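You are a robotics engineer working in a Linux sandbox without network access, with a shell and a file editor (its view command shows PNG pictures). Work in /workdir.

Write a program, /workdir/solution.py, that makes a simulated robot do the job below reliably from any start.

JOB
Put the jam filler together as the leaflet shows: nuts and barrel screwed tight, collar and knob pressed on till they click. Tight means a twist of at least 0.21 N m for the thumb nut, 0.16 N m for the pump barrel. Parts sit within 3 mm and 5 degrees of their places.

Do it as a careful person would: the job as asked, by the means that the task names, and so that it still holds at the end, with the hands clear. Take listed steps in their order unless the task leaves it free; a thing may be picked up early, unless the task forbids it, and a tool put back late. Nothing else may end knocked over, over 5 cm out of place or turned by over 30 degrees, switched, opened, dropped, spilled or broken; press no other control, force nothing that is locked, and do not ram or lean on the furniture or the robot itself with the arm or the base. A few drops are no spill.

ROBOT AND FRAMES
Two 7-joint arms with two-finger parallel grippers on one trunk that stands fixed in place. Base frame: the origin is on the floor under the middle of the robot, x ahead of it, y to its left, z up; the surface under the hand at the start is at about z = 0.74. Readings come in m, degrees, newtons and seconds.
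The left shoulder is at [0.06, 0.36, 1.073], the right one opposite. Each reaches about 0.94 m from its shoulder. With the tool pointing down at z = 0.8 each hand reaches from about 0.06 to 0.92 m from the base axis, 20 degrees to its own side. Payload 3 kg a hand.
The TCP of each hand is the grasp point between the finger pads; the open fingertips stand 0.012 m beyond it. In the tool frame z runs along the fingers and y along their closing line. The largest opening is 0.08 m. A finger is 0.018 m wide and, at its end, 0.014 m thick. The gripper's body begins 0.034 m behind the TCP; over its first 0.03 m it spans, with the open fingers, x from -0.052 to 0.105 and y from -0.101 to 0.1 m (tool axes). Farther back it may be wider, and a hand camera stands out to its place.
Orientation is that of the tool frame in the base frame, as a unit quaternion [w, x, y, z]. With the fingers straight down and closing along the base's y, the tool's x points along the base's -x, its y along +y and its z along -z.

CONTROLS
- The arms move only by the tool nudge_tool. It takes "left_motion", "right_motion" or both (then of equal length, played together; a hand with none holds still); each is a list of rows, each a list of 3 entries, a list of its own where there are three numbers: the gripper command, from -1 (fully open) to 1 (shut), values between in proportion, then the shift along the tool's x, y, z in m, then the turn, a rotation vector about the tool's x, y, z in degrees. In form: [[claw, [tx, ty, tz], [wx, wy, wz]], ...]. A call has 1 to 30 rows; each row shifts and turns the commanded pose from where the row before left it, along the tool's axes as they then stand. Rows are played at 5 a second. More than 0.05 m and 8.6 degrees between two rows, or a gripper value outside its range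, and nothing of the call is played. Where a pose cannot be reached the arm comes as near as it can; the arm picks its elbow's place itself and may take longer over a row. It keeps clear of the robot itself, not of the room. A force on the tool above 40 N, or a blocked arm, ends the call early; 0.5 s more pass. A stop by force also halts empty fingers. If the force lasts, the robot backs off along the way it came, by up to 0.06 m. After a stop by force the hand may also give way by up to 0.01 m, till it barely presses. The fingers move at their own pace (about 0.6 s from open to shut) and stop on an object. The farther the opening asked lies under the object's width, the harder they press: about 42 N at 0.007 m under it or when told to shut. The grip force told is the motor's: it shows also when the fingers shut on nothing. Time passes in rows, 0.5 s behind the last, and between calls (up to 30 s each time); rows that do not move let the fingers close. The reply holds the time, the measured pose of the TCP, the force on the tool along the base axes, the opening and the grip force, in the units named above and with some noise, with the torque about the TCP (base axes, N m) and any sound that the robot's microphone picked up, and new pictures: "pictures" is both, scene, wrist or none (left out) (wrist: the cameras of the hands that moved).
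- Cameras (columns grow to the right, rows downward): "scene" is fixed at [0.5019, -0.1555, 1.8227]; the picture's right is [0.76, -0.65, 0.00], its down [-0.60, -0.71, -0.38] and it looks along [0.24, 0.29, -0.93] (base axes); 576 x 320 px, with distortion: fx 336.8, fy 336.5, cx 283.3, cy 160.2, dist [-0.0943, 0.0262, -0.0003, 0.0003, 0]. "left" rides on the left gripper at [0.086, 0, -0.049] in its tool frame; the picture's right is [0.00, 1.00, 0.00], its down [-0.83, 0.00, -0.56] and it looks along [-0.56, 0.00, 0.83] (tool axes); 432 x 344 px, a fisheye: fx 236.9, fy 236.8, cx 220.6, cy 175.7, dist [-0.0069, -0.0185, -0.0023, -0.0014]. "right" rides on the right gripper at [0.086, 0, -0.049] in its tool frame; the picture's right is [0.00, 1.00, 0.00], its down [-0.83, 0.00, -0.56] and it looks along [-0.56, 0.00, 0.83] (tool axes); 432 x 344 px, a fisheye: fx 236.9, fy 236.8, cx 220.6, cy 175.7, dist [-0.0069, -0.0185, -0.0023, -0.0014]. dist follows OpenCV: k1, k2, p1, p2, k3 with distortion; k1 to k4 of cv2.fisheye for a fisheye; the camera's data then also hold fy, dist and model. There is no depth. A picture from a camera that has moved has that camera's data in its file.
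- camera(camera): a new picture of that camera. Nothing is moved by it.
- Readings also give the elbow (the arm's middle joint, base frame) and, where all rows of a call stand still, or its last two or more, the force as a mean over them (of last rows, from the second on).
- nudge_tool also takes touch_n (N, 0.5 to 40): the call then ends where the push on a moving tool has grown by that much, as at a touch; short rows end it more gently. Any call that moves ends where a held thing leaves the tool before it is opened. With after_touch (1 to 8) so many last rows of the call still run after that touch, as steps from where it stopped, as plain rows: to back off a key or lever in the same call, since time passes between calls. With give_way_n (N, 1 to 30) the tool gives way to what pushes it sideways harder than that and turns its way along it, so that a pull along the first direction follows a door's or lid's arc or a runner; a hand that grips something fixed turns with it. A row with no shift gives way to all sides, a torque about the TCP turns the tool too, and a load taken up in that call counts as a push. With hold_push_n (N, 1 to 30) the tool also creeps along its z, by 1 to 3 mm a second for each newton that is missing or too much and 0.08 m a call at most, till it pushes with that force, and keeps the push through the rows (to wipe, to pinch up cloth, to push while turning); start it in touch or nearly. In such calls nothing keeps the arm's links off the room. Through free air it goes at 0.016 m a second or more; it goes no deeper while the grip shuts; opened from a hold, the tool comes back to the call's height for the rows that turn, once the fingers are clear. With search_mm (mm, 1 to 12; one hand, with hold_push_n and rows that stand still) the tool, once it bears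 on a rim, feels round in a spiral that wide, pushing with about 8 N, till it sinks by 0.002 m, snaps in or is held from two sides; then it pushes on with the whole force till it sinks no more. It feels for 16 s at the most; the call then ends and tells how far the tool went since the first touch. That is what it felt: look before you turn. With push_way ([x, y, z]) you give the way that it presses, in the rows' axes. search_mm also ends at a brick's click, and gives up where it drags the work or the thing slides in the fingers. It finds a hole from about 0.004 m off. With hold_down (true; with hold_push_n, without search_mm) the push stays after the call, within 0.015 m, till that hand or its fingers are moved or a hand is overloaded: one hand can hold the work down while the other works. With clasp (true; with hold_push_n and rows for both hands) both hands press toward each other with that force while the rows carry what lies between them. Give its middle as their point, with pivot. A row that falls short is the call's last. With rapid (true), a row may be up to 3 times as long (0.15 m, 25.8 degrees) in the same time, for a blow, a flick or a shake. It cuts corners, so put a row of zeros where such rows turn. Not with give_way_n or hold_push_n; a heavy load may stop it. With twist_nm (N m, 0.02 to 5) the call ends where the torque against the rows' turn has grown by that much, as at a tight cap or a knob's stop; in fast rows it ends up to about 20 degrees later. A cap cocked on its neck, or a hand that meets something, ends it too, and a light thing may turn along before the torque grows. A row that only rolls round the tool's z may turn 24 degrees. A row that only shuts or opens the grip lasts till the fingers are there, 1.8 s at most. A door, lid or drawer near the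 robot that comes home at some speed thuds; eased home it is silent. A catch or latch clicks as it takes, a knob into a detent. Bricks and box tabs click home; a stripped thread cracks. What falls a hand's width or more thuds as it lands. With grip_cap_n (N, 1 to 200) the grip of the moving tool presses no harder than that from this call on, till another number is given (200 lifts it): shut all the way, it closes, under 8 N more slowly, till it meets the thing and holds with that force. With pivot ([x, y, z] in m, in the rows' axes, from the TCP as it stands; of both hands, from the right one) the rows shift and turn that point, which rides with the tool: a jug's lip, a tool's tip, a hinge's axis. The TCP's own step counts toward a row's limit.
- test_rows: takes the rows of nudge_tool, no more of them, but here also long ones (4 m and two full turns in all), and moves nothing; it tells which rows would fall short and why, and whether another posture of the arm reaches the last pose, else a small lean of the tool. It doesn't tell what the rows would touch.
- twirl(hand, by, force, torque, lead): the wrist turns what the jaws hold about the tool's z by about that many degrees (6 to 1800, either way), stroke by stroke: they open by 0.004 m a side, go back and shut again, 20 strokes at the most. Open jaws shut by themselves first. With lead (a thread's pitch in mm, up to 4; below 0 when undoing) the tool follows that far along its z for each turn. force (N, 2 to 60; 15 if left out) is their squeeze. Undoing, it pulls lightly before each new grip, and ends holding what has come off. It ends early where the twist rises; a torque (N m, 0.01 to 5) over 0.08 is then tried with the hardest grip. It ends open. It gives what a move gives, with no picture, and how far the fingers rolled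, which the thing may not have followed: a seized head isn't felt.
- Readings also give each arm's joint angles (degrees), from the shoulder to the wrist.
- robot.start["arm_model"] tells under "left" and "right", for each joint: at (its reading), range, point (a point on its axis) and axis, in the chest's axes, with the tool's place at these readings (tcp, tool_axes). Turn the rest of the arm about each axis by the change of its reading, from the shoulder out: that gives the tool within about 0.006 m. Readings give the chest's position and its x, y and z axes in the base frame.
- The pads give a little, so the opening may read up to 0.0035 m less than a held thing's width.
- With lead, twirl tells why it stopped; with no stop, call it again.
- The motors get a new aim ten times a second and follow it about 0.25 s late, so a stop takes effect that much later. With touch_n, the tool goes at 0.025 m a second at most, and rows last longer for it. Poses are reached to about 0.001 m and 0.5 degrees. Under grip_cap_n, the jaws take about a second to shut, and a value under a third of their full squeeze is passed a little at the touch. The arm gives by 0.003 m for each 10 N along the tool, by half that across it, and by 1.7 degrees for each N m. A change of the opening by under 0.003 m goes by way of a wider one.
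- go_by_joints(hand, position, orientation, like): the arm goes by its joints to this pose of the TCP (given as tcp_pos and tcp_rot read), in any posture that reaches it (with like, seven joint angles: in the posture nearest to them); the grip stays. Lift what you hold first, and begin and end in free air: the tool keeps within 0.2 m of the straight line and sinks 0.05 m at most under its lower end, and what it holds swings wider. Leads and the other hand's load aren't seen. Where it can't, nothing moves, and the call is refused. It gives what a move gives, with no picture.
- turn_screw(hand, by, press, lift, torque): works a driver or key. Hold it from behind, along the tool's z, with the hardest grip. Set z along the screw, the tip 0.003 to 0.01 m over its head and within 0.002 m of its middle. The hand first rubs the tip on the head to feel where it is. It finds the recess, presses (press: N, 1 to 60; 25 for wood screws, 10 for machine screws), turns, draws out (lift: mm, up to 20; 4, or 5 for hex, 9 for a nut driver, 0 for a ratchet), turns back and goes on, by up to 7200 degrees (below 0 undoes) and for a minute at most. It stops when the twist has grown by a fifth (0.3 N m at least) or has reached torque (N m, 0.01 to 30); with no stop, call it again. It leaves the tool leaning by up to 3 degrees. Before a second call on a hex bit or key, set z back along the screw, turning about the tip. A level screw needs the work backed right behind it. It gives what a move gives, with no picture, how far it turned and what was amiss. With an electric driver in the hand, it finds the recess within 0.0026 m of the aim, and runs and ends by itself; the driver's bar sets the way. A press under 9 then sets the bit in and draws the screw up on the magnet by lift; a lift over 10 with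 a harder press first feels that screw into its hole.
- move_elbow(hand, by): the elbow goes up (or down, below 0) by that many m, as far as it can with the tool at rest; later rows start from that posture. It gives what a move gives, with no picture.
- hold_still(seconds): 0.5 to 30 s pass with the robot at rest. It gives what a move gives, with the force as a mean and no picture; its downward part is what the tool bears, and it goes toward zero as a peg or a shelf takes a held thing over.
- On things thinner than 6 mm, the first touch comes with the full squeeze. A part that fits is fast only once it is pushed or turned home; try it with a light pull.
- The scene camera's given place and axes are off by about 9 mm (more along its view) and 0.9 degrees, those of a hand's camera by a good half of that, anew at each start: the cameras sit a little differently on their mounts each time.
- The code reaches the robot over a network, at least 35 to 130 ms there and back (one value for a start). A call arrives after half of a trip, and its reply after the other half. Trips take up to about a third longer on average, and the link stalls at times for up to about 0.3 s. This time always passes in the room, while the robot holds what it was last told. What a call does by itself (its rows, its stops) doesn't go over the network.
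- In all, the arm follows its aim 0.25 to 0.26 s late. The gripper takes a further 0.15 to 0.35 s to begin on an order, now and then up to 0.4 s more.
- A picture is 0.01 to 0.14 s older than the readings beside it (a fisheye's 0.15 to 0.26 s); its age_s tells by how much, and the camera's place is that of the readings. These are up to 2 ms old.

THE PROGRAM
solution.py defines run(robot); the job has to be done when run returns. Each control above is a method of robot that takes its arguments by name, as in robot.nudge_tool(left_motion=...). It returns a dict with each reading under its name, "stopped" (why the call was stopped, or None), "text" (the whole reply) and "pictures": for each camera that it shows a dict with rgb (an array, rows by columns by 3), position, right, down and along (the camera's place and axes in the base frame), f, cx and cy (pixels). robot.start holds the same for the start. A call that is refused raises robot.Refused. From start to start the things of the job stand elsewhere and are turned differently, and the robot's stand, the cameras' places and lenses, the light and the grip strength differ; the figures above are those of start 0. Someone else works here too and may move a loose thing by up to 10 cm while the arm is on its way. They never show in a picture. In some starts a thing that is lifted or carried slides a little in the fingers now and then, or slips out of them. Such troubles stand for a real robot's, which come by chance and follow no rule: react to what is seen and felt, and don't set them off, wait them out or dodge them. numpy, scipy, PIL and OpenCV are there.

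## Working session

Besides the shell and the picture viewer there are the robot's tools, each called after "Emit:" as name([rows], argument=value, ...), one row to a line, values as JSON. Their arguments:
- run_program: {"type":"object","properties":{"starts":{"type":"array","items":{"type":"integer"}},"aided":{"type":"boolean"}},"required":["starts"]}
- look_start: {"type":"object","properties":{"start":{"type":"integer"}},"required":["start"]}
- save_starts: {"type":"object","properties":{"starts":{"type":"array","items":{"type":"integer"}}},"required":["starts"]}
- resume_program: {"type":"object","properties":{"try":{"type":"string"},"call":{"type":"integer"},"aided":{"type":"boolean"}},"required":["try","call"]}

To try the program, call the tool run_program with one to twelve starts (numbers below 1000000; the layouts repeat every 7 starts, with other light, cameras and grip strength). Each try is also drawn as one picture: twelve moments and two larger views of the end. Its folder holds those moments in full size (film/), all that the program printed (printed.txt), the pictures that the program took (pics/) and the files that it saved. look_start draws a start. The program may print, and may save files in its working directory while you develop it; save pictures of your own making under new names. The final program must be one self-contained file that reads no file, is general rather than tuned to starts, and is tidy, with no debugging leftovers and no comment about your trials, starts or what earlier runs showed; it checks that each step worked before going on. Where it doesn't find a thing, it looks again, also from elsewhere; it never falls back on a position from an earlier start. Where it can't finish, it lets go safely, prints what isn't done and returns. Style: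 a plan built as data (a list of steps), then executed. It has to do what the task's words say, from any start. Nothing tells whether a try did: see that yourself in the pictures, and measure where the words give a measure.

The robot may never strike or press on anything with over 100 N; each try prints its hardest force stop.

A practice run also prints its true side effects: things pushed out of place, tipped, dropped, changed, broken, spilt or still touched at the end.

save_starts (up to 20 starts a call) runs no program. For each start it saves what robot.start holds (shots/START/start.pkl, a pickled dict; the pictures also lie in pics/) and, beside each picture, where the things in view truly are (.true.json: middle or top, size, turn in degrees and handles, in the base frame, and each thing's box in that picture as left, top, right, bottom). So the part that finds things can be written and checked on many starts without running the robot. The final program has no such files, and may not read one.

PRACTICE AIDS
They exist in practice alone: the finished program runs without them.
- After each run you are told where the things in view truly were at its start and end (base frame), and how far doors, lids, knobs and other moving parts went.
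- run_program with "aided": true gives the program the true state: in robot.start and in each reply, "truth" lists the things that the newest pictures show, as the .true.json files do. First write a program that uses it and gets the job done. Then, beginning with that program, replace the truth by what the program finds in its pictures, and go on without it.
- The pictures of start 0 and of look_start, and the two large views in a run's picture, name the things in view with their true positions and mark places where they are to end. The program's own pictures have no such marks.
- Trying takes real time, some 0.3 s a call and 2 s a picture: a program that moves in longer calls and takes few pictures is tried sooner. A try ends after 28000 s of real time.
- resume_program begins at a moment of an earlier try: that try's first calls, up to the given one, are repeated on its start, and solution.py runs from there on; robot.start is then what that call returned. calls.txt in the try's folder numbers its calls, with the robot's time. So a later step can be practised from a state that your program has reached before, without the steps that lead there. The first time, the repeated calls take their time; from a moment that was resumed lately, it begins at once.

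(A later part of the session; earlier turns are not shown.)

```bash
cd /workdir && wc -l src/*.py && ls . exp runs | head -150
```

```text
  323 src/a_geometry.py
  288 src/b_vision.py
  151 src/c_motion.py
  160 src/d_search.py
  329 src/e_handling.py
  346 src/f_job.py
   94 src/z_dev.py
 1691 total
.:
build.py
ed.py
exp
geo.py
lg
lib0.py
lib1.py
m1.py
m2.py
m3.py
m4.py
meas.py
o1.py
o2.py
o3.py
o4.py
o5.py
o6.py
off.py
pics
runs
shots
sim.py
solution.py
src
start0
t1.py
t2.py
t3.py
t4.py
t5.py
tmp

exp:
drops.py
e1.py
e2.py
tight.py

runs:
002_start1
003_start6
004_start1
005_start1
006_start0
007_start1
007_start4
008_start5
009_start5
010_start1
010_start5
011_start1
012_start5
013_start1
013_start5
014_start1
014_start5
015_start5
016_start1
016_start2
016_start3
016_start4
017_start1
017_start2
017_start4
018_start3
018_start4
018_start6
019_start10
019_start11
019_start12
019_start13
019_start5
019_start7
019_start8
019_start9
020_start14
020_start15
020_start16
020_start17
020_start18
020_start19
020_start20
020_start21
020_start22
020_start23
020_start24
020_start25
021_start1
021_start2
021_start3
021_start4
021_start6
```

```bash
cd /workdir && cat src/a_geometry.py
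```

```text
"""Puts the jam filler together in the order of its leaflet.

Every thing is modelled as a few convex pieces. The same model serves to find a thing in
the hand cameras' pictures (by its outline) and to keep the hands clear of it. The job
is the list PLAN at the end of this file; run() works through it and checks each step.
Shapes are written in millimetres, everything else is in metres, degrees and newtons.
"""
import re
from dataclasses import dataclass, replace
from functools import lru_cache
from itertools import product

import cv2
import numpy as np
from scipy.spatial import ConvexHull, cKDTree
from scipy.spatial.transform import Rotation

MM = 0.001
TABLE = 0.74
UP = np.array([0.0, 0.0, 1.0])
FINGERS_DOWN = np.diag([-1.0, 1.0, -1.0])


class Setback(Exception):
    """Something did not go as planned; the step may be tried again."""


# ---------------------------------------------------------------- poses (4 x 4 matrices)

def turn(vector):
    """The rotation matrix of a rotation vector in degrees."""
    return Rotation.from_rotvec(vector, degrees=True).as_matrix()


def turn_of(matrix):
    return Rotation.from_matrix(matrix[:3, :3]).as_rotvec(degrees=True)


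def frame(place=(0, 0, 0), axes=np.eye(3)):
    pose = np.eye(4)
    pose[:3, :3], pose[:3, 3] = axes, place
    return pose


def inverse(pose):
    return frame(-pose[:3, :3].T @ pose[:3, 3], pose[:3, :3].T)


def apply(pose, points):
    return np.asarray(points) @ pose[:3, :3].T + pose[:3, 3]


def shifted(pose, by):
    return frame(pose[:3, 3] + by, pose[:3, :3])


def spun(pose, angle, about=None, axis=UP):
    """The pose turned about an axis through a point (its own origin if none is given)."""
    about = pose[:3, 3] if about is None else about
    rotation = turn(np.asarray(axis) * angle)
    return frame(about + rotation @ (pose[:3, 3] - about), rotation @ pose[:3, :3])


def length(vector):
    return float(np.linalg.norm(vector))


def unit(vector):
    return vector / np.maximum(np.linalg.norm(vector, axis=-1, keepdims=True), 1e-12)


def bearing(vector):
    return float(np.degrees(np.arctan2(vector[1], vector[0])))


def heading(angle):
    return np.array([np.cos(np.radians(angle)), np.sin(np.radians(angle)), 0.0])


def wrap(angle, middle=0.0):
    return middle + (angle - middle + 180) % 360 - 180


def swing(start, end):
    """The shortest rotation vector that takes one direction to another."""
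    axis = np.cross(start, end)
    return unit(axis) * np.degrees(np.arctan2(length(axis), np.dot(start, end)))


def tool_axes(yaw, tilt=0.0):
    """Fingers down and camera looking towards yaw, then fingers raised that way by tilt."""
    return turn(UP * yaw) @ turn([0, -tilt, 0]) @ FINGERS_DOWN


# ---------------------------------------------------------------- shapes

class Piece:
    """A convex solid, or a flat mark on one. Its tone says how its outline shows."""

    def __init__(self, tone, points, solid=True):
        self.tone = tone
        self.points = np.asarray(points, float) * MM
        self.middle = self.points.mean(0)
        self.radius = float(np.linalg.norm(self.points - self.middle, axis=1).max())
        self.hull = ConvexHull(self.points) if solid else None
        self.planes = np.unique(self.hull.equations.round(6), axis=0) if solid else None

    def skin(self, spacing):
        """Points spread over the solid's surface."""
        patches = []
        for a, b, c in self.points[self.hull.simplices]:
            n = int(max(length(b - a), length(c - a), length(c - b)) / spacing) + 1
            i, j = np.nonzero(np.add.outer(np.arange(n + 1), np.arange(n + 1)) <= n)
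            patches.append(a + np.outer(i / n, b - a) + np.outer(j / n, c - a))
        return np.vstack(patches)

    def gap(self, points):
        """A lower bound of each point's distance from the solid, negative inside it."""
        return (points @ self.planes[:, :3].T + self.planes[:, 3]).max(1)

    def crossing(self, eye, points):
        """Where the lines from the eye (0) to the points (1) enter and leave the solid."""
        slope = (points - eye) @ self.planes[:, :3].T
        height = self.planes[:, :3] @ eye + self.planes[:, 3]
        share = -height / np.where(np.abs(slope) < 1e-12, 1e-12, slope)
        return np.where(slope < 0, share, 0).max(1), np.where(slope >= 0, share, 99).min(1)


def rings(profile, at=(0, 0), forward=False):
    """Circles (radius, height) round an upright axis, or round one that points along -y."""
    angle = np.linspace(0, 2 * np.pi, 36, endpoint=False)
    x, y, z = np.hstack([[r * np.cos(angle), r * np.sin(angle), np.full(36, h)] for r, h in profile])
    return np.c_[x + at[0], -z, y + at[1]] if forward else np.c_[x + at[0], y + at[1], z]


def lathe(tone, *profile, **where):
    return Piece(tone, rings(profile, **where))


def disc(tone, radius, height, **where):
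    return Piece(tone, rings([(radius, height + 0.05)], **where), solid=False)


def box(tone, xs, ys, zs):
    return Piece(tone, list(product(xs, ys, zs)), solid=len(zs) > 1)


class Shape:
    """Pieces in one frame: the origin is in the middle of the foot, z points up."""

    def __init__(self, *pieces):
        self.pieces = pieces
        self.solids = [piece for piece in pieces if piece.hull is not None]
        self.corners = np.vstack([piece.points for piece in self.solids])
        self.middle = (self.corners.min(0) + self.corners.max(0)) / 2
        self.radius = float(np.linalg.norm(self.corners - self.middle, axis=1).max())
        self.height = float(self.corners[:, 2].max())
        self._skin = None

    def joined(self, other, offset):
        return Shape(*self.pieces, *[Piece(piece.tone, apply(offset, piece.points) / MM, piece.hull is not None)
                                     for piece in other.pieces])

    @property
    def skin(self):
        if self._skin is None:
            points = np.vstack([self.corners] + [[piece.middle, *piece.skin(3 * MM)] for piece in self.solids])
            self._skin = points[np.unique(np.round(points / (4 * MM)), axis=0, return_index=True)[1]]
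        return self._skin


SIDES = (-1, 1)
SHAPES = {
    "base": Shape(
        box("dark", (-119.5, 119.5), (-64.5, 64.5), (2.6, 11.7)),
        box("red", (-75.3, 75.3), (-60.2, -19.8), (11.9,)),
        *[lathe(None, (12, 12), (12, 39.2), at=(82 * s, 25)) for s in SIDES],
        *[lathe("steel", (4, 39.2), (4, 88), (3, 89), at=(82 * s, 25)) for s in SIDES]),
    "block": Shape(
        box(None, (-95, 95), (-24, 24), (0, 31.7)),
        box("faint", (-95.2, 95.2), (-24.1, 24.1), (31.75,)),
        disc("blue", 20.9, 31.8, at=(-36, 0)),
        disc("unblue", 14.6, 31.8, at=(-36, 0)),
        disc("dim", 14.2, 31.8, at=(36, 0)),
        *[disc("dim", 4.5, 31.8, at=(82 * s, 0)) for s in SIDES],
        *[lathe("steel", (9.8, 24), (9.8, 42), at=(45 * s, 15.8), forward=True) for s in SIDES]),
    "board": Shape(
        box("yellow", (-125, 125), (-95, 95), (1, 6)),
        lathe(None, (13.7, 6), (13.7, 20), at=(-90, 55)),
        lathe(None, (9, 6), (9, 12), at=(75, -57)),
        *[box(None, (u - 11, u + 11), (v - 3, v + 3), (6, 23))
          for u in (-85, -15) for v in (-70, -12)]),
    "nut": Shape(
        lathe("dark", (13.5, 5), (14, 5.8), (14, 13.8), (13.2, 14.7)),
        lathe("dark", (8, 0), (8, 5)),
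        disc("dark", 4.2, 14.7)),
    "nozzle": Shape(
        lathe("steel", (5.8, 0), (5.8, 17.5)),
        lathe("red", (8.4, 17.3), (9.2, 18.3), (9.2, 37), (8.4, 38)),
        lathe("steel", (3.5, 38), (3.5, 82), (2.4, 92)),
        disc("dim", 1.7, 92)),
    "barrel": Shape(
        lathe("steel", (13.9, 0), (13.9, 26.5)),
        lathe("steel", (17, 26), (17.8, 27.5), (17.8, 43), (17, 44)),
        lathe("steel", (13.9, 44), (13.9, 75)),
        disc("dim", 11.1, 75)),
    "piston": Shape(
        lathe("steel", (9.8, 0), (9.8, 24)),
        lathe("steel", (3.95, 24), (3.95, 111), (3.2, 112))),
    "collar": Shape(
        lathe("green", (18.4, 0), (18.4, 15.9)),
        disc("dim", 5.2, 15.9)),
    "knob": Shape(
        lathe("red", (8.3, 0), (8.3, 15.4)),
        lathe("red", (16.5, 15.4), (18.5, 17.4), (18.5, 27.3), (15.5, 29.3), (8, 30.8))),
    "cage": Shape(
        lathe("blue", (13.7, 0), (13.7, 36.3)),
        disc("dim", 11, 36.3)),
    "ball": Shape(
        lathe("steel", *[(9 * np.sin(a), 9 - 9 * np.cos(a)) for a in np.linspace(0.15, 3, 13)])),
    "hopper": Shape(
        lathe("steel", (17.7, 0), (17.7, 22)),
        lathe("steel", (17.7, 22), (48, 58.5), (48, 100.2)),
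        disc("steel", 44.8, 100.2)),
    "lid": Shape(
        lathe(None, (44, 0), (44, 8)),
        lathe(None, (49.9, 8), (49.9, 10.4)),
        disc("faint", 49.9, 10.4),
        lathe("blue", (7.5, 10.5), (7.5, 22.5)),
        lathe("blue", (11.5, 22.5), (11.5, 32.8), (9, 33.6))),
}

HAND = Shape(
    Piece(None, [(x * w, y * 101, z) for x in SIDES for y in SIDES for w, z in ((21, -34), (32, -100))]),
    box(None, (-52, -20), (-20, 20), (-88, -44)),
    lathe(None, (46, -100), (46, -250)),
    box(None, (72, 105), (-15, 15), (-68, -36)),
    Piece(None, [(x, y * 6, z + dz) for x, z in ((20, -86), (80, -58)) for y in SIDES for dz in (-6, 6)]))
PALM = Shape(HAND.pieces[0])


@lru_cache(maxsize=None)
def fingers(opening):
    """Both fingers in the tool frame, at an opening in whole millimetres."""
    half, pieces = opening / 2, []
    for side in SIDES:
        pieces.append(box(None, (-9, 9), (side * half, side * (half + 14)), (-11, 12)))
        pieces.append(Piece(None, [(x * w, side * (half + y), z) for x in SIDES for w, y, z in (
            (9, 7, -11), (9, 15, -11), (10.5, 4, -36), (10.5, 27, -36), (10.5, 27, -26))]))
    return Shape(*pieces)


class Thing:
    """A thing and where it is believed to be: in the room, or relative to what carries it."""

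    def __init__(self, name, kind):
        self.name, self.kind, self.shape = name, kind, SHAPES[kind]
        self.carrier = None
        self.offset = None
        self.fitted = False
        self.views = []
        self.last_seen = None

    @property
    def known(self):
        return self.offset is not None and (not self.fitted or self.carrier.known)

    @property
    def pose(self):
        return self.offset if self.carrier is None else self.carrier.pose @ self.offset

    @pose.setter
    def pose(self, pose):
        self.offset = pose if self.carrier is None else inverse(self.carrier.pose) @ pose

    @property
    def place(self):
        return self.pose[:3, 3]

    @property
    def middle(self):
        return apply(self.pose, self.shape.middle)

    def lose(self):
        self.last_seen = np.r_[self.middle[:2], TABLE]
        self.carrier, self.offset, self.fitted, self.views = None, None, False, []

    def attach(self, carrier):
        pose = self.pose
        self.carrier = carrier
        self.pose = pose

    @property
    def root(self):
        """The loose thing that this one is fixed to, or itself."""
        return self.carrier.root if self.fitted else self


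def clearance(shape, pose, cloud, limit=0.02):
    """How near a shape at this pose comes to a cloud of points, up to a limit."""
    corners = apply(pose, shape.corners)
    near = cloud[cloud[:, 2] > corners[:, 2].min() - limit]
    local = apply(inverse(pose), near[within(near, corners, limit)])
    least = limit
    for piece in shape.solids:
        inside = within(local, piece.points, limit)
        if inside.any():
            least = min(least, float(piece.gap(local[inside]).min()))
    return least


def within(points, corners, margin):
    return np.all((points > corners.min(0) - margin) & (points < corners.max(0) + margin), axis=1)


def lowest(shape, pose):
    return float(apply(pose, shape.corners)[:, 2].min())


def rested(shape, spot, yaw=0.0, tilt=0.0):
    """The pose of a shape that rests with its middle over a spot, its axis tilted towards yaw."""
    pose = frame(axes=turn(UP * yaw) @ turn([0, tilt, 0]))
    return shifted(pose, spot - np.r_[apply(pose, shape.middle)[:2], lowest(shape, pose) if tilt else 0])
```

```bash
cd /workdir && cat src/b_vision.py src/c_motion.py
```

```text
# ---------------------------------------------------------------- pictures

def balance(first, second):
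    return (first - second) / (first + second + 0.15)


def brightness(rgb):
    return np.log(rgb.mean(-1) + 0.05)


TONES = {
    "red": lambda rgb: balance(rgb[..., 0], rgb[..., 1]) / 0.35,
    "green": lambda rgb: balance(rgb[..., 1], rgb[..., 0]) / 0.2,
    "blue": lambda rgb: balance(rgb[..., 2], rgb[..., 0]) / 0.25,
    "unblue": lambda rgb: balance(rgb[..., 0], rgb[..., 2]) / 0.25,
    "yellow": lambda rgb: balance(rgb[..., 1], rgb[..., 2]) / 0.3,
    "dark": lambda rgb: -brightness(rgb) / 0.45,
    "dim": lambda rgb: -brightness(rgb) / 0.25,
}
PLAIN = {"steel": 0.35, "faint": 0.2}


def contrast(tone, inside, outside):
    """How well two colours fit the inside and the outside of an outline, from -1 to 1."""
    if tone in PLAIN:
        change = np.linalg.norm(np.log(inside + 0.05) - np.log(outside + 0.05), axis=-1) / PLAIN[tone]
    else:
        change = TONES[tone](inside) - TONES[tone](outside)
    return np.clip(change, -1, 1)


class Picture:
    """A fisheye picture of a hand camera, with its colours scaled so that the counter is white."""

    def __init__(self, data, arm, hands):
        self.arm, self.hands = arm, hands
        self.told = frame(data["position"], Rotation.from_matrix(
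            np.array([data["right"], data["down"], data["along"]], float).T).as_matrix())
        self.focal = np.array([data["f"], data["fy"]], float)
        self.centre = np.array([data["cx"], data["cy"]], float)
        self.dist = np.asarray(data["dist"], float)
        rgb = np.asarray(data["rgb"], np.float32)
        self.size = np.array(rgb.shape[1::-1])
        sample = rgb[::4, ::4].reshape(-1, 3) + 1
        sample = sample[sample.min(1) > 0.62 * sample.max(1)]
        white = np.median(sample[sample.sum(1) >= np.median(sample.sum(1))], axis=0)
        self.rgb = cv2.GaussianBlur(rgb / white.astype(np.float32), (0, 0), 0.6)

    @property
    def eye(self):
        return self.told @ self.arm.mount

    def stretch(self, angle):
        square = angle * angle
        k = self.dist
        return 1 + square * (k[0] + square * (k[1] + square * (k[2] + square * k[3])))

    def project(self, points):
        local = apply(inverse(self.eye), points)
        aside = np.hypot(local[..., 0], local[..., 1]) + 1e-12
        angle = np.minimum(np.arctan2(aside, local[..., 2]), 1.4)
        return local[..., :2] * (angle * self.stretch(angle) / aside)[..., None] * self.focal + self.centre

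    def rays(self, pixels):
        flat = (np.asarray(pixels, float) - self.centre) / self.focal
        bent = np.linalg.norm(flat, axis=-1, keepdims=True) + 1e-12
        angle = bent
        for _ in range(6):
            angle = np.minimum(bent / self.stretch(angle), 1.4)
        return np.concatenate([flat / bent * np.sin(angle), np.cos(angle)], -1) @ self.eye[:3, :3].T

    def on_level(self, pixels, height):
        """Where the pixels' rays meet a level plane."""
        rays, origin = self.rays(pixels), self.eye[:3, 3]
        return origin + rays * ((height - origin[2]) / np.minimum(rays[..., 2:], -1e-3))

    def shows(self, pixels, margin=5):
        inside = np.all((pixels > margin) & (pixels < self.size - 1 - margin), axis=-1)
        return inside & (np.linalg.norm((pixels - self.centre) / self.focal, axis=-1) < 0.98)

    def colours(self, pixels, smooth=cv2.INTER_LINEAR):
        pixels = pixels.astype(np.float32)
        return np.maximum(cv2.remap(self.rgb, pixels[..., 0], pixels[..., 1], smooth,
                                    borderMode=cv2.BORDER_REPLICATE), 0)

    def pixel_size(self, point):
        return length(point - self.eye[:3, 3]) / self.focal[0]

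    def blobs(self, tone):
        """The pixels of each patch of this tone."""
        if tone == "dark":
            level = brightness(self.rgb)
            around = cv2.morphologyEx(level, cv2.MORPH_CLOSE, np.ones((71, 71), np.uint8))
            mask = (level < around - 0.65) & (self.rgb.min(-1) > 0.5 * self.rgb.max(-1) - 0.03)
        else:
            mask = TONES[tone](self.rgb) > 0.7
            if tone in ("green", "blue"):
                mask &= self.rgb.argmax(-1) == (1 if tone == "green" else 2)
            if tone == "yellow":
                mask &= self.rgb[..., 0] > 0.9 * self.rgb[..., 1]
        count, labels, stats, _ = cv2.connectedComponentsWithStats(mask.astype(np.uint8))
        return [np.argwhere(labels == k)[:, ::-1] for k in range(1, count) if stats[k, cv2.CC_STAT_AREA] >= 25]


# ---------------------------------------------------------------- outlines

def rim_of(piece, pose, picture, spacing):
    """Points along a piece's outline as the picture sees it, and the way along it at each."""
    points = apply(pose, piece.points)
    eye = picture.eye
    sight = points - eye[:3, 3]
    ahead = unit(sight.mean(0))
    depth = sight @ ahead
    if depth.min() < 0.005:
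        return np.zeros((0, 3)), np.zeros((0, 3))
    right = unit(np.cross(eye[:3, 1], ahead))
    flat = np.c_[sight @ right, sight @ np.cross(ahead, right)] / depth[:, None] * picture.focal
    loop = cv2.convexHull(flat.astype(np.float32), returnPoints=False).ravel()
    loop = np.append(loop, loop[0])
    run = np.r_[0, np.cumsum(np.linalg.norm(np.diff(flat[loop], axis=0), axis=1))]
    marks = np.linspace(0, run[-1], int(np.clip(run[-1] / spacing, 8, 500 / spacing)), endpoint=False)
    marks += marks[1] / 2
    leg = np.clip(np.searchsorted(run, marks) - 1, 0, len(loop) - 2)
    start, way = points[loop[leg]], points[loop[leg + 1]] - points[loop[leg]]
    share = (marks - run[leg]) / np.maximum(run[leg + 1] - run[leg], 1e-9)
    return start + way * share[:, None], unit(way)


def outline(shape, pose, picture, others=(), spacing=2.5):
    """The visible outline of a shape: for each piece its tone, points, pixels and outward normals."""
    origin = picture.eye[:3, 3]
    centre = apply(pose, shape.middle) - origin
    screens = [(piece, pose, True) for piece in shape.solids]
    for other, where in list(others) + picture.hands:
        for piece in other.solids:
            to_piece = apply(where, piece.middle) - origin
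            along = np.clip(to_piece @ unit(centre), 0, length(centre))
            if length(to_piece - along * unit(centre)) < piece.radius + shape.radius:
                screens.append((piece, where, False))
    parts = []
    for piece in shape.pieces:
        if piece.tone is None:
            continue
        points, ways = rim_of(piece, pose, picture, spacing)
        pixels = picture.project(points)
        along = unit(picture.project(points + ways * 1e-4) - pixels)
        normals = np.c_[along[:, 1], -along[:, 0]]
        seen = picture.shows(pixels)
        if not seen.any():
            continue
        distance = np.linalg.norm(points - origin, axis=1)
        probes = [origin + picture.rays(pixels + normals * out) * distance[:, None] for out in (-1, 2.5)]
        for screen, where, own in screens:
            if screen is piece:
                continue
            back = inverse(where)
            merges = own and piece.hull is not None and screen.tone == piece.tone
            for probe in probes:
                enter, leave = screen.crossing(apply(back, origin), apply(back, probe))
                seen &= ~((enter < leave) & (merges | (enter < 1 - (4 if own else 2) * MM / distance)))
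        if seen.any():
            parts.append((piece.tone, points[seen], pixels[seen], normals[seen]))
    return parts


def match_edges(parts, picture, reach):
    """Looks across an outline for the picture's edges: points, normals, misfit in pixels, trust."""
    steps = np.arange(-reach - 2, reach + 2.01, 0.5)
    found = []
    for tone, points, pixels, normals in parts:
        profile = picture.colours(pixels[:, None] + steps[None, :, None] * normals[:, None], cv2.INTER_CUBIC)
        slope = np.linalg.norm(profile[:, 2:] - profile[:, :-2], axis=-1)
        before, here, after = slope[:, 2:-4], slope[:, 3:-3], slope[:, 4:-2]
        trust = contrast(tone, profile[:, :-8], profile[:, 8:]) * ((here >= before) & (here >= after))
        trust *= np.minimum(1, here / (0.4 * here.max(1, keepdims=True) + 1e-6))
        best = (trust * (1 - 0.35 * np.abs(steps[4:-4]) / reach)).argmax(1)
        pick = np.arange(len(best)), best
        bend = np.minimum(before[pick] - 2 * here[pick] + after[pick], -1e-6)
        misfit = steps[4:-4][best] + np.clip(0.25 * (before[pick] - after[pick]) / bend, -0.5, 0.5)
        found.append((points, normals, misfit, np.maximum(trust[pick], 0)))
    if not found:
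        return np.zeros((0, 3)), np.zeros((0, 2)), np.zeros(0), np.zeros(0)
    return tuple(np.concatenate(column) for column in zip(*found))


def sensitivity(picture, points, normals, about):
    """How far the points move along their normals, in pixels, per mm and degree in a frame."""
    pixels = picture.project(points)
    slope = np.stack([((picture.project(points + 1e-5 * axis) - pixels) * normals).sum(1) / 1e-5
                      for axis in np.eye(3)], axis=1)
    torque = np.cross(points - about[:3, 3], slope)
    return np.hstack([slope @ about[:3, :3] * MM, np.radians(torque @ about[:3, :3])])


def robust_step(slopes, misfit, trust, freedom, so_far, reach):
    """The change that best explains the misfit; freedom is how far each unknown may stray."""
    free = freedom > 0
    slopes, prior = slopes[:, free], (1.0 / freedom[free]) ** 2
    step = np.zeros(free.sum())
    for scale in np.geomspace(reach, max(0.45, reach / 6), 8):
        weight = trust / (1 + ((misfit - slopes @ step) / scale) ** 2)
        normal = slopes.T @ (slopes * weight[:, None]) + np.diag(prior)
        step = np.linalg.solve(normal, slopes.T @ (weight * misfit) - prior * so_far[free])
    change = np.zeros(len(freedom))
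    change[free] = step
    return change


def nudge(change):
    return frame(change[:3] * MM, turn(change[3:]))


def agreement(misfit, trust):
    """The share of an outline that lies on edges of the right kind."""
    if len(misfit) < 12:
        return 0.0
    return float(np.mean(np.minimum(1, 2 * trust) * (np.abs(misfit) < 1.3)))


def fit(shape, pose, pictures, freedom, about=None, others=(), reaches=(5, 3, 2)):
    """Moves a shape onto the pictures' edges, within its freedom (mm, degrees) in a frame."""
    about = frame(pose[:3, 3]) if about is None else about
    freedom, so_far, start = np.array(freedom, float), np.zeros(6), pose
    for reach in reaches:
        slopes, misfits, trusts = [], [], []
        for picture in pictures:
            points, normals, misfit, trust = match_edges(outline(shape, pose, picture, others), picture, reach)
            slopes.append(sensitivity(picture, points, normals, about @ frame(so_far[:3] * MM)))
            misfits.append(misfit)
            trusts.append(trust)
        slopes, misfit, trust = np.vstack(slopes), np.concatenate(misfits), np.concatenate(trusts)
        change = robust_step(slopes, misfit, trust, freedom, so_far, reach)
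        so_far += change
        pose = about @ nudge(so_far) @ inverse(about) @ start
    return pose, agreement(misfit - slopes @ change, trust)


def likeness(shape, pose, picture, shifts, others=(), spacing=6.0):
    """For each shift of a shape, how strongly the picture shows its outline there."""
    total, count = np.zeros(len(shifts)), 0
    for tone, points, _, normals in outline(shape, pose, picture, others, spacing):
        pixels = picture.project(points[None] + shifts[:, None])
        across = contrast(tone, picture.colours(pixels - 2 * normals), picture.colours(pixels + 2 * normals))
        total += (across * picture.shows(pixels)).sum(1)
        count += len(points)
    return total / max(count, 10)


def scan(shape, pose, picture, shifts, others=(), spacing=6.0):
    """The best of these shifts of a shape, and its likeness there."""
    scores = likeness(shape, pose, picture, shifts, others, spacing)
    sizes = np.linalg.norm(shifts, axis=1)
    best = int((scores - 0.04 * sizes / sizes.max()).argmax())
    return shifted(pose, shifts[best]), float(scores[best])


def slide(shape, pose, picture, span, others=(), spacing=6.0):
    """The best place for a shape within a level span, and its likeness there."""
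    step = 2 * picture.pixel_size(apply(pose, shape.middle))
    marks = np.arange(-np.ceil(span / step), np.ceil(span / step) + 1) * step
    return scan(shape, pose, picture, np.array(list(product(marks, marks, [0]))), others, spacing)


def calibrate(arm, thing, pictures, others):
    """Finds how a hand's camera really sits, from several views of one thing at rest."""
    freedom = np.array([8, 8, 8, 1, 1, 1, 30, 30, 0, 0, 0, 10], float)
    so_far = np.r_[arm.mount[:3, 3] / MM, turn_of(arm.mount), np.zeros(6)]
    for round_, reach in enumerate((3, 8, 5, 3, 2, 2)):
        slopes, misfits, trusts = [], [], []
        for picture in pictures:
            pose = thing.pose
            if round_ == 0:
                pose, _ = slide(thing.shape, pose, picture, 0.03, others)
                pose, _ = fit(thing.shape, pose, [picture], (20, 20, 20, 0, 0, 5), None, others, (8, 5, 3))
            points, normals, misfit, trust = match_edges(outline(thing.shape, pose, picture, others), picture, reach)
            believed = apply(thing.pose @ inverse(pose), points)
            misfits.append(misfit + ((picture.project(points) - picture.project(believed)) * normals).sum(1))
            slopes.append(np.hstack([-sensitivity(picture, believed, normals, picture.eye),
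                                     sensitivity(picture, believed, normals, frame(thing.place))]))
            trusts.append(trust)
        slopes, misfit, trust = np.vstack(slopes), np.concatenate(misfits), np.concatenate(trusts)
        change = robust_step(slopes, misfit, trust, freedom, so_far, 20 if round_ == 0 else reach)
        so_far += change
        arm.mount = nudge(so_far[:6])
        thing.pose = shifted(spun(thing.pose, change[11]), change[6:9] * MM)
    return agreement(misfit - slopes @ change, trust)


# ---------------------------------------------------------------- arms

def split(pose, near):
    """A tool's axes as a yaw (the one nearest to a given yaw) and a lean off the vertical."""
    lean = swing(-UP, pose[:3, 2])
    upright = turn(lean).T @ pose[:3, :3] @ FINGERS_DOWN
    return wrap(bearing(upright[:, 0]), near), lean


def apart(first, second):
    return length(first[:3, 3] - second[:3, 3])


class Arm:
    """One arm: its latest readings, its reach and the ways to move it."""

    LONGEST, WRIST_BEHIND, WRIST_ASIDE = 0.719, 0.207, 0.088
    CAMERA_PLACE, CAMERA_SIGHT = np.array([0.086, 0, -0.049]), unit(np.array([-0.56, 0, 0.83]))

    def __init__(self, robot, side):
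        self.robot, self.side = robot, side
        self.outward = 1 if side == "left" else -1
        self.shoulder = np.add(robot.start["chest position"], robot.start["arm_model"][side]["point"][0])
        self.rest = frame(self.shoulder + (0.33, 0.1 * self.outward, -0.03), FINGERS_DOWN)
        self.mount = np.eye(4)
        self.load = None
        self.claw = -1.0
        self.heard = []
        self.read(robot.start)

    def read(self, reply):
        w, x, y, z = reply[f"{self.side}_tcp_rot"]
        self.pose = frame(reply[f"{self.side}_tcp_pos"], Rotation.from_quat([x, y, z, w]).as_matrix())
        roll = self.outward * reply[f"{self.side}_joint angles"][-1]
        self.yaw = split(self.pose, self.facing(self.pose[:3, 3]) + roll)[0]
        self.force = np.array(reply[f"{self.side}_force"], float)
        self.moment = np.array(reply[f"{self.side}_moment"], float)
        self.opening = reply[f"{self.side}_grip_width"]
        self.stopped = reply["stopped"]
        self.heard += re.findall(r"\w+", " ".join(re.findall(r"heard: (.*)", reply["text"])))

    @property
    def fingers(self):
        return fingers(round(max(self.opening, 0) / MM))

    @property
    def holding(self):
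        return self.load is not None and self.opening > MM

    def facing(self, point):
        return bearing(point - self.shoulder)

    def yaw_for(self, pose):
        """A pose's yaw as the wrist would have to wind to it."""
        return split(pose, self.facing(pose[:3, 3]) - 45 * self.outward)[0]

    def winding(self, pose):
        return self.outward * (self.yaw_for(pose) - self.facing(pose[:3, 3]))

    def slack(self, pose):
        """How much of the arm's length is to spare at a pose."""
        along = pose[:3, 2]
        wrist = pose[:3, 3] - self.WRIST_BEHIND * along - self.shoulder
        depth = wrist @ along
        return self.LONGEST - float(np.hypot(length(wrist - depth * along) - self.WRIST_ASIDE, depth))

    def within_reach(self, pose, spare=2 * MM):
        """The pose, drawn towards the shoulder if it is too far out."""
        for _ in range(4):
            pose = shifted(pose, heading(self.facing(pose[:3, 3])) * min(0.0, self.slack(pose) - spare))
        return pose

    def vantage(self, target, distance, winding=0.0, lean=0.0):
        """A pose whose camera looks at a point, with the fingers raised outwards by lean."""
        facing = self.facing(target)
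        axes = turn(-lean * heading(facing + 90)) @ tool_axes(facing + self.outward * winding)
        place = target - axes @ (distance * self.CAMERA_SIGHT + self.CAMERA_PLACE)
        return self.within_reach(frame(place, axes), 0.01)

    def line(self, start, end, step=0.04):
        """Poses from start to end that are at most one row apart."""
        yaw, lean = split(start, self.yaw)
        to_yaw, to_lean = split(end, yaw)
        if abs(to_yaw - yaw) > 15:
            to_yaw = self.yaw_for(end)
        count = int(max(apart(start, end) / step, (abs(to_yaw - yaw) + length(to_lean - lean)) / 8)) + 1
        return [frame(start[:3, 3] + share * (end - start)[:3, 3],
                      turn(lean + share * (to_lean - lean)) @ tool_axes(yaw + share * (to_yaw - yaw)))
                for share in np.arange(1, count + 1) / count]

    def call(self, control, **arguments):
        self.read(getattr(self.robot, control)(**arguments))

    def play(self, poses, **options):
        """Takes the tool through these poses; it ends early where a call is stopped."""
        steps = [inverse(before) @ after for before, after in zip([self.pose] + poses, poses)]
        rows = [[self.claw, step[:3, 3].tolist(), turn_of(step).tolist()] for step in steps]
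        for first in range(0, len(rows), 30):
            self.call("nudge_tool", **{f"{self.side}_motion": rows[first:first + 30]}, **options)
            if self.stopped:
                break

    def follow(self, poses, **options):
        """Plays poses through free air and checks that the tool arrived."""
        self.play(poses, **options)
        if not self.stopped and 0.005 < apart(self.pose, poses[-1]) < 0.025:
            self.play(self.line(self.pose, poses[-1], 0.01), **options)
        if self.stopped or apart(self.pose, poses[-1]) > 0.012:
            raise Setback(f"the {self.side} hand did not arrive ({self.stopped or 'out of reach'})")

    def move(self, pose, step=0.04, **options):
        self.follow(self.line(self.pose, pose, step), **options)

    def settle(self, pose, tolerance=0.5 * MM, tries=5):
        """Corrects what the joints' friction leaves of a move."""
        for attempt in range(tries):
            error = inverse(self.pose) @ pose
            shift, lean = error[:3, 3], turn_of(error)
            if length(shift) < tolerance and length(lean) < 0.7:
                break
            share = 0.7 if attempt else 1.0
            self.move(self.pose @ frame(share * shift, turn(share * lean * min(1, length(lean)))), 0.01)

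    def feel(self, pose, force, step=1.5 * MM):
        """Moves slowly towards a pose and tells whether a touch ended the move."""
        self.play(self.line(self.pose, pose, step), touch_n=force)
        return bool(self.stopped)

    def roll(self, angle, rows, **options):
        """Turns the tool about its own axis, clockwise as seen from the wrist."""
        motion = [[self.claw, [0, 0, 0], [0, 0, angle / rows]]] * rows
        self.call("nudge_tool", **{f"{self.side}_motion": motion}, **options)

    def push(self, way, force, rows=5, **options):
        """Presses along a direction with a steady force."""
        self.roll(0, rows, hold_push_n=force, push_way=(way @ self.pose[:3, :3]).tolist(), **options)

    def grip(self, opening):
        """Sets the fingers; at 0 they shut with all their force."""
        self.claw = float(np.clip(1 - opening / 0.04, -1, 1))
        self.play([self.pose])

    def pause(self, seconds=0.5):
        self.call("hold_still", seconds=seconds)

    def look(self):
        self.pause()
        data = self.robot.camera(camera=self.side)["pictures"][self.side]
        return Picture(data, self, [(self.fingers, self.pose), (PALM, self.pose)])
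```

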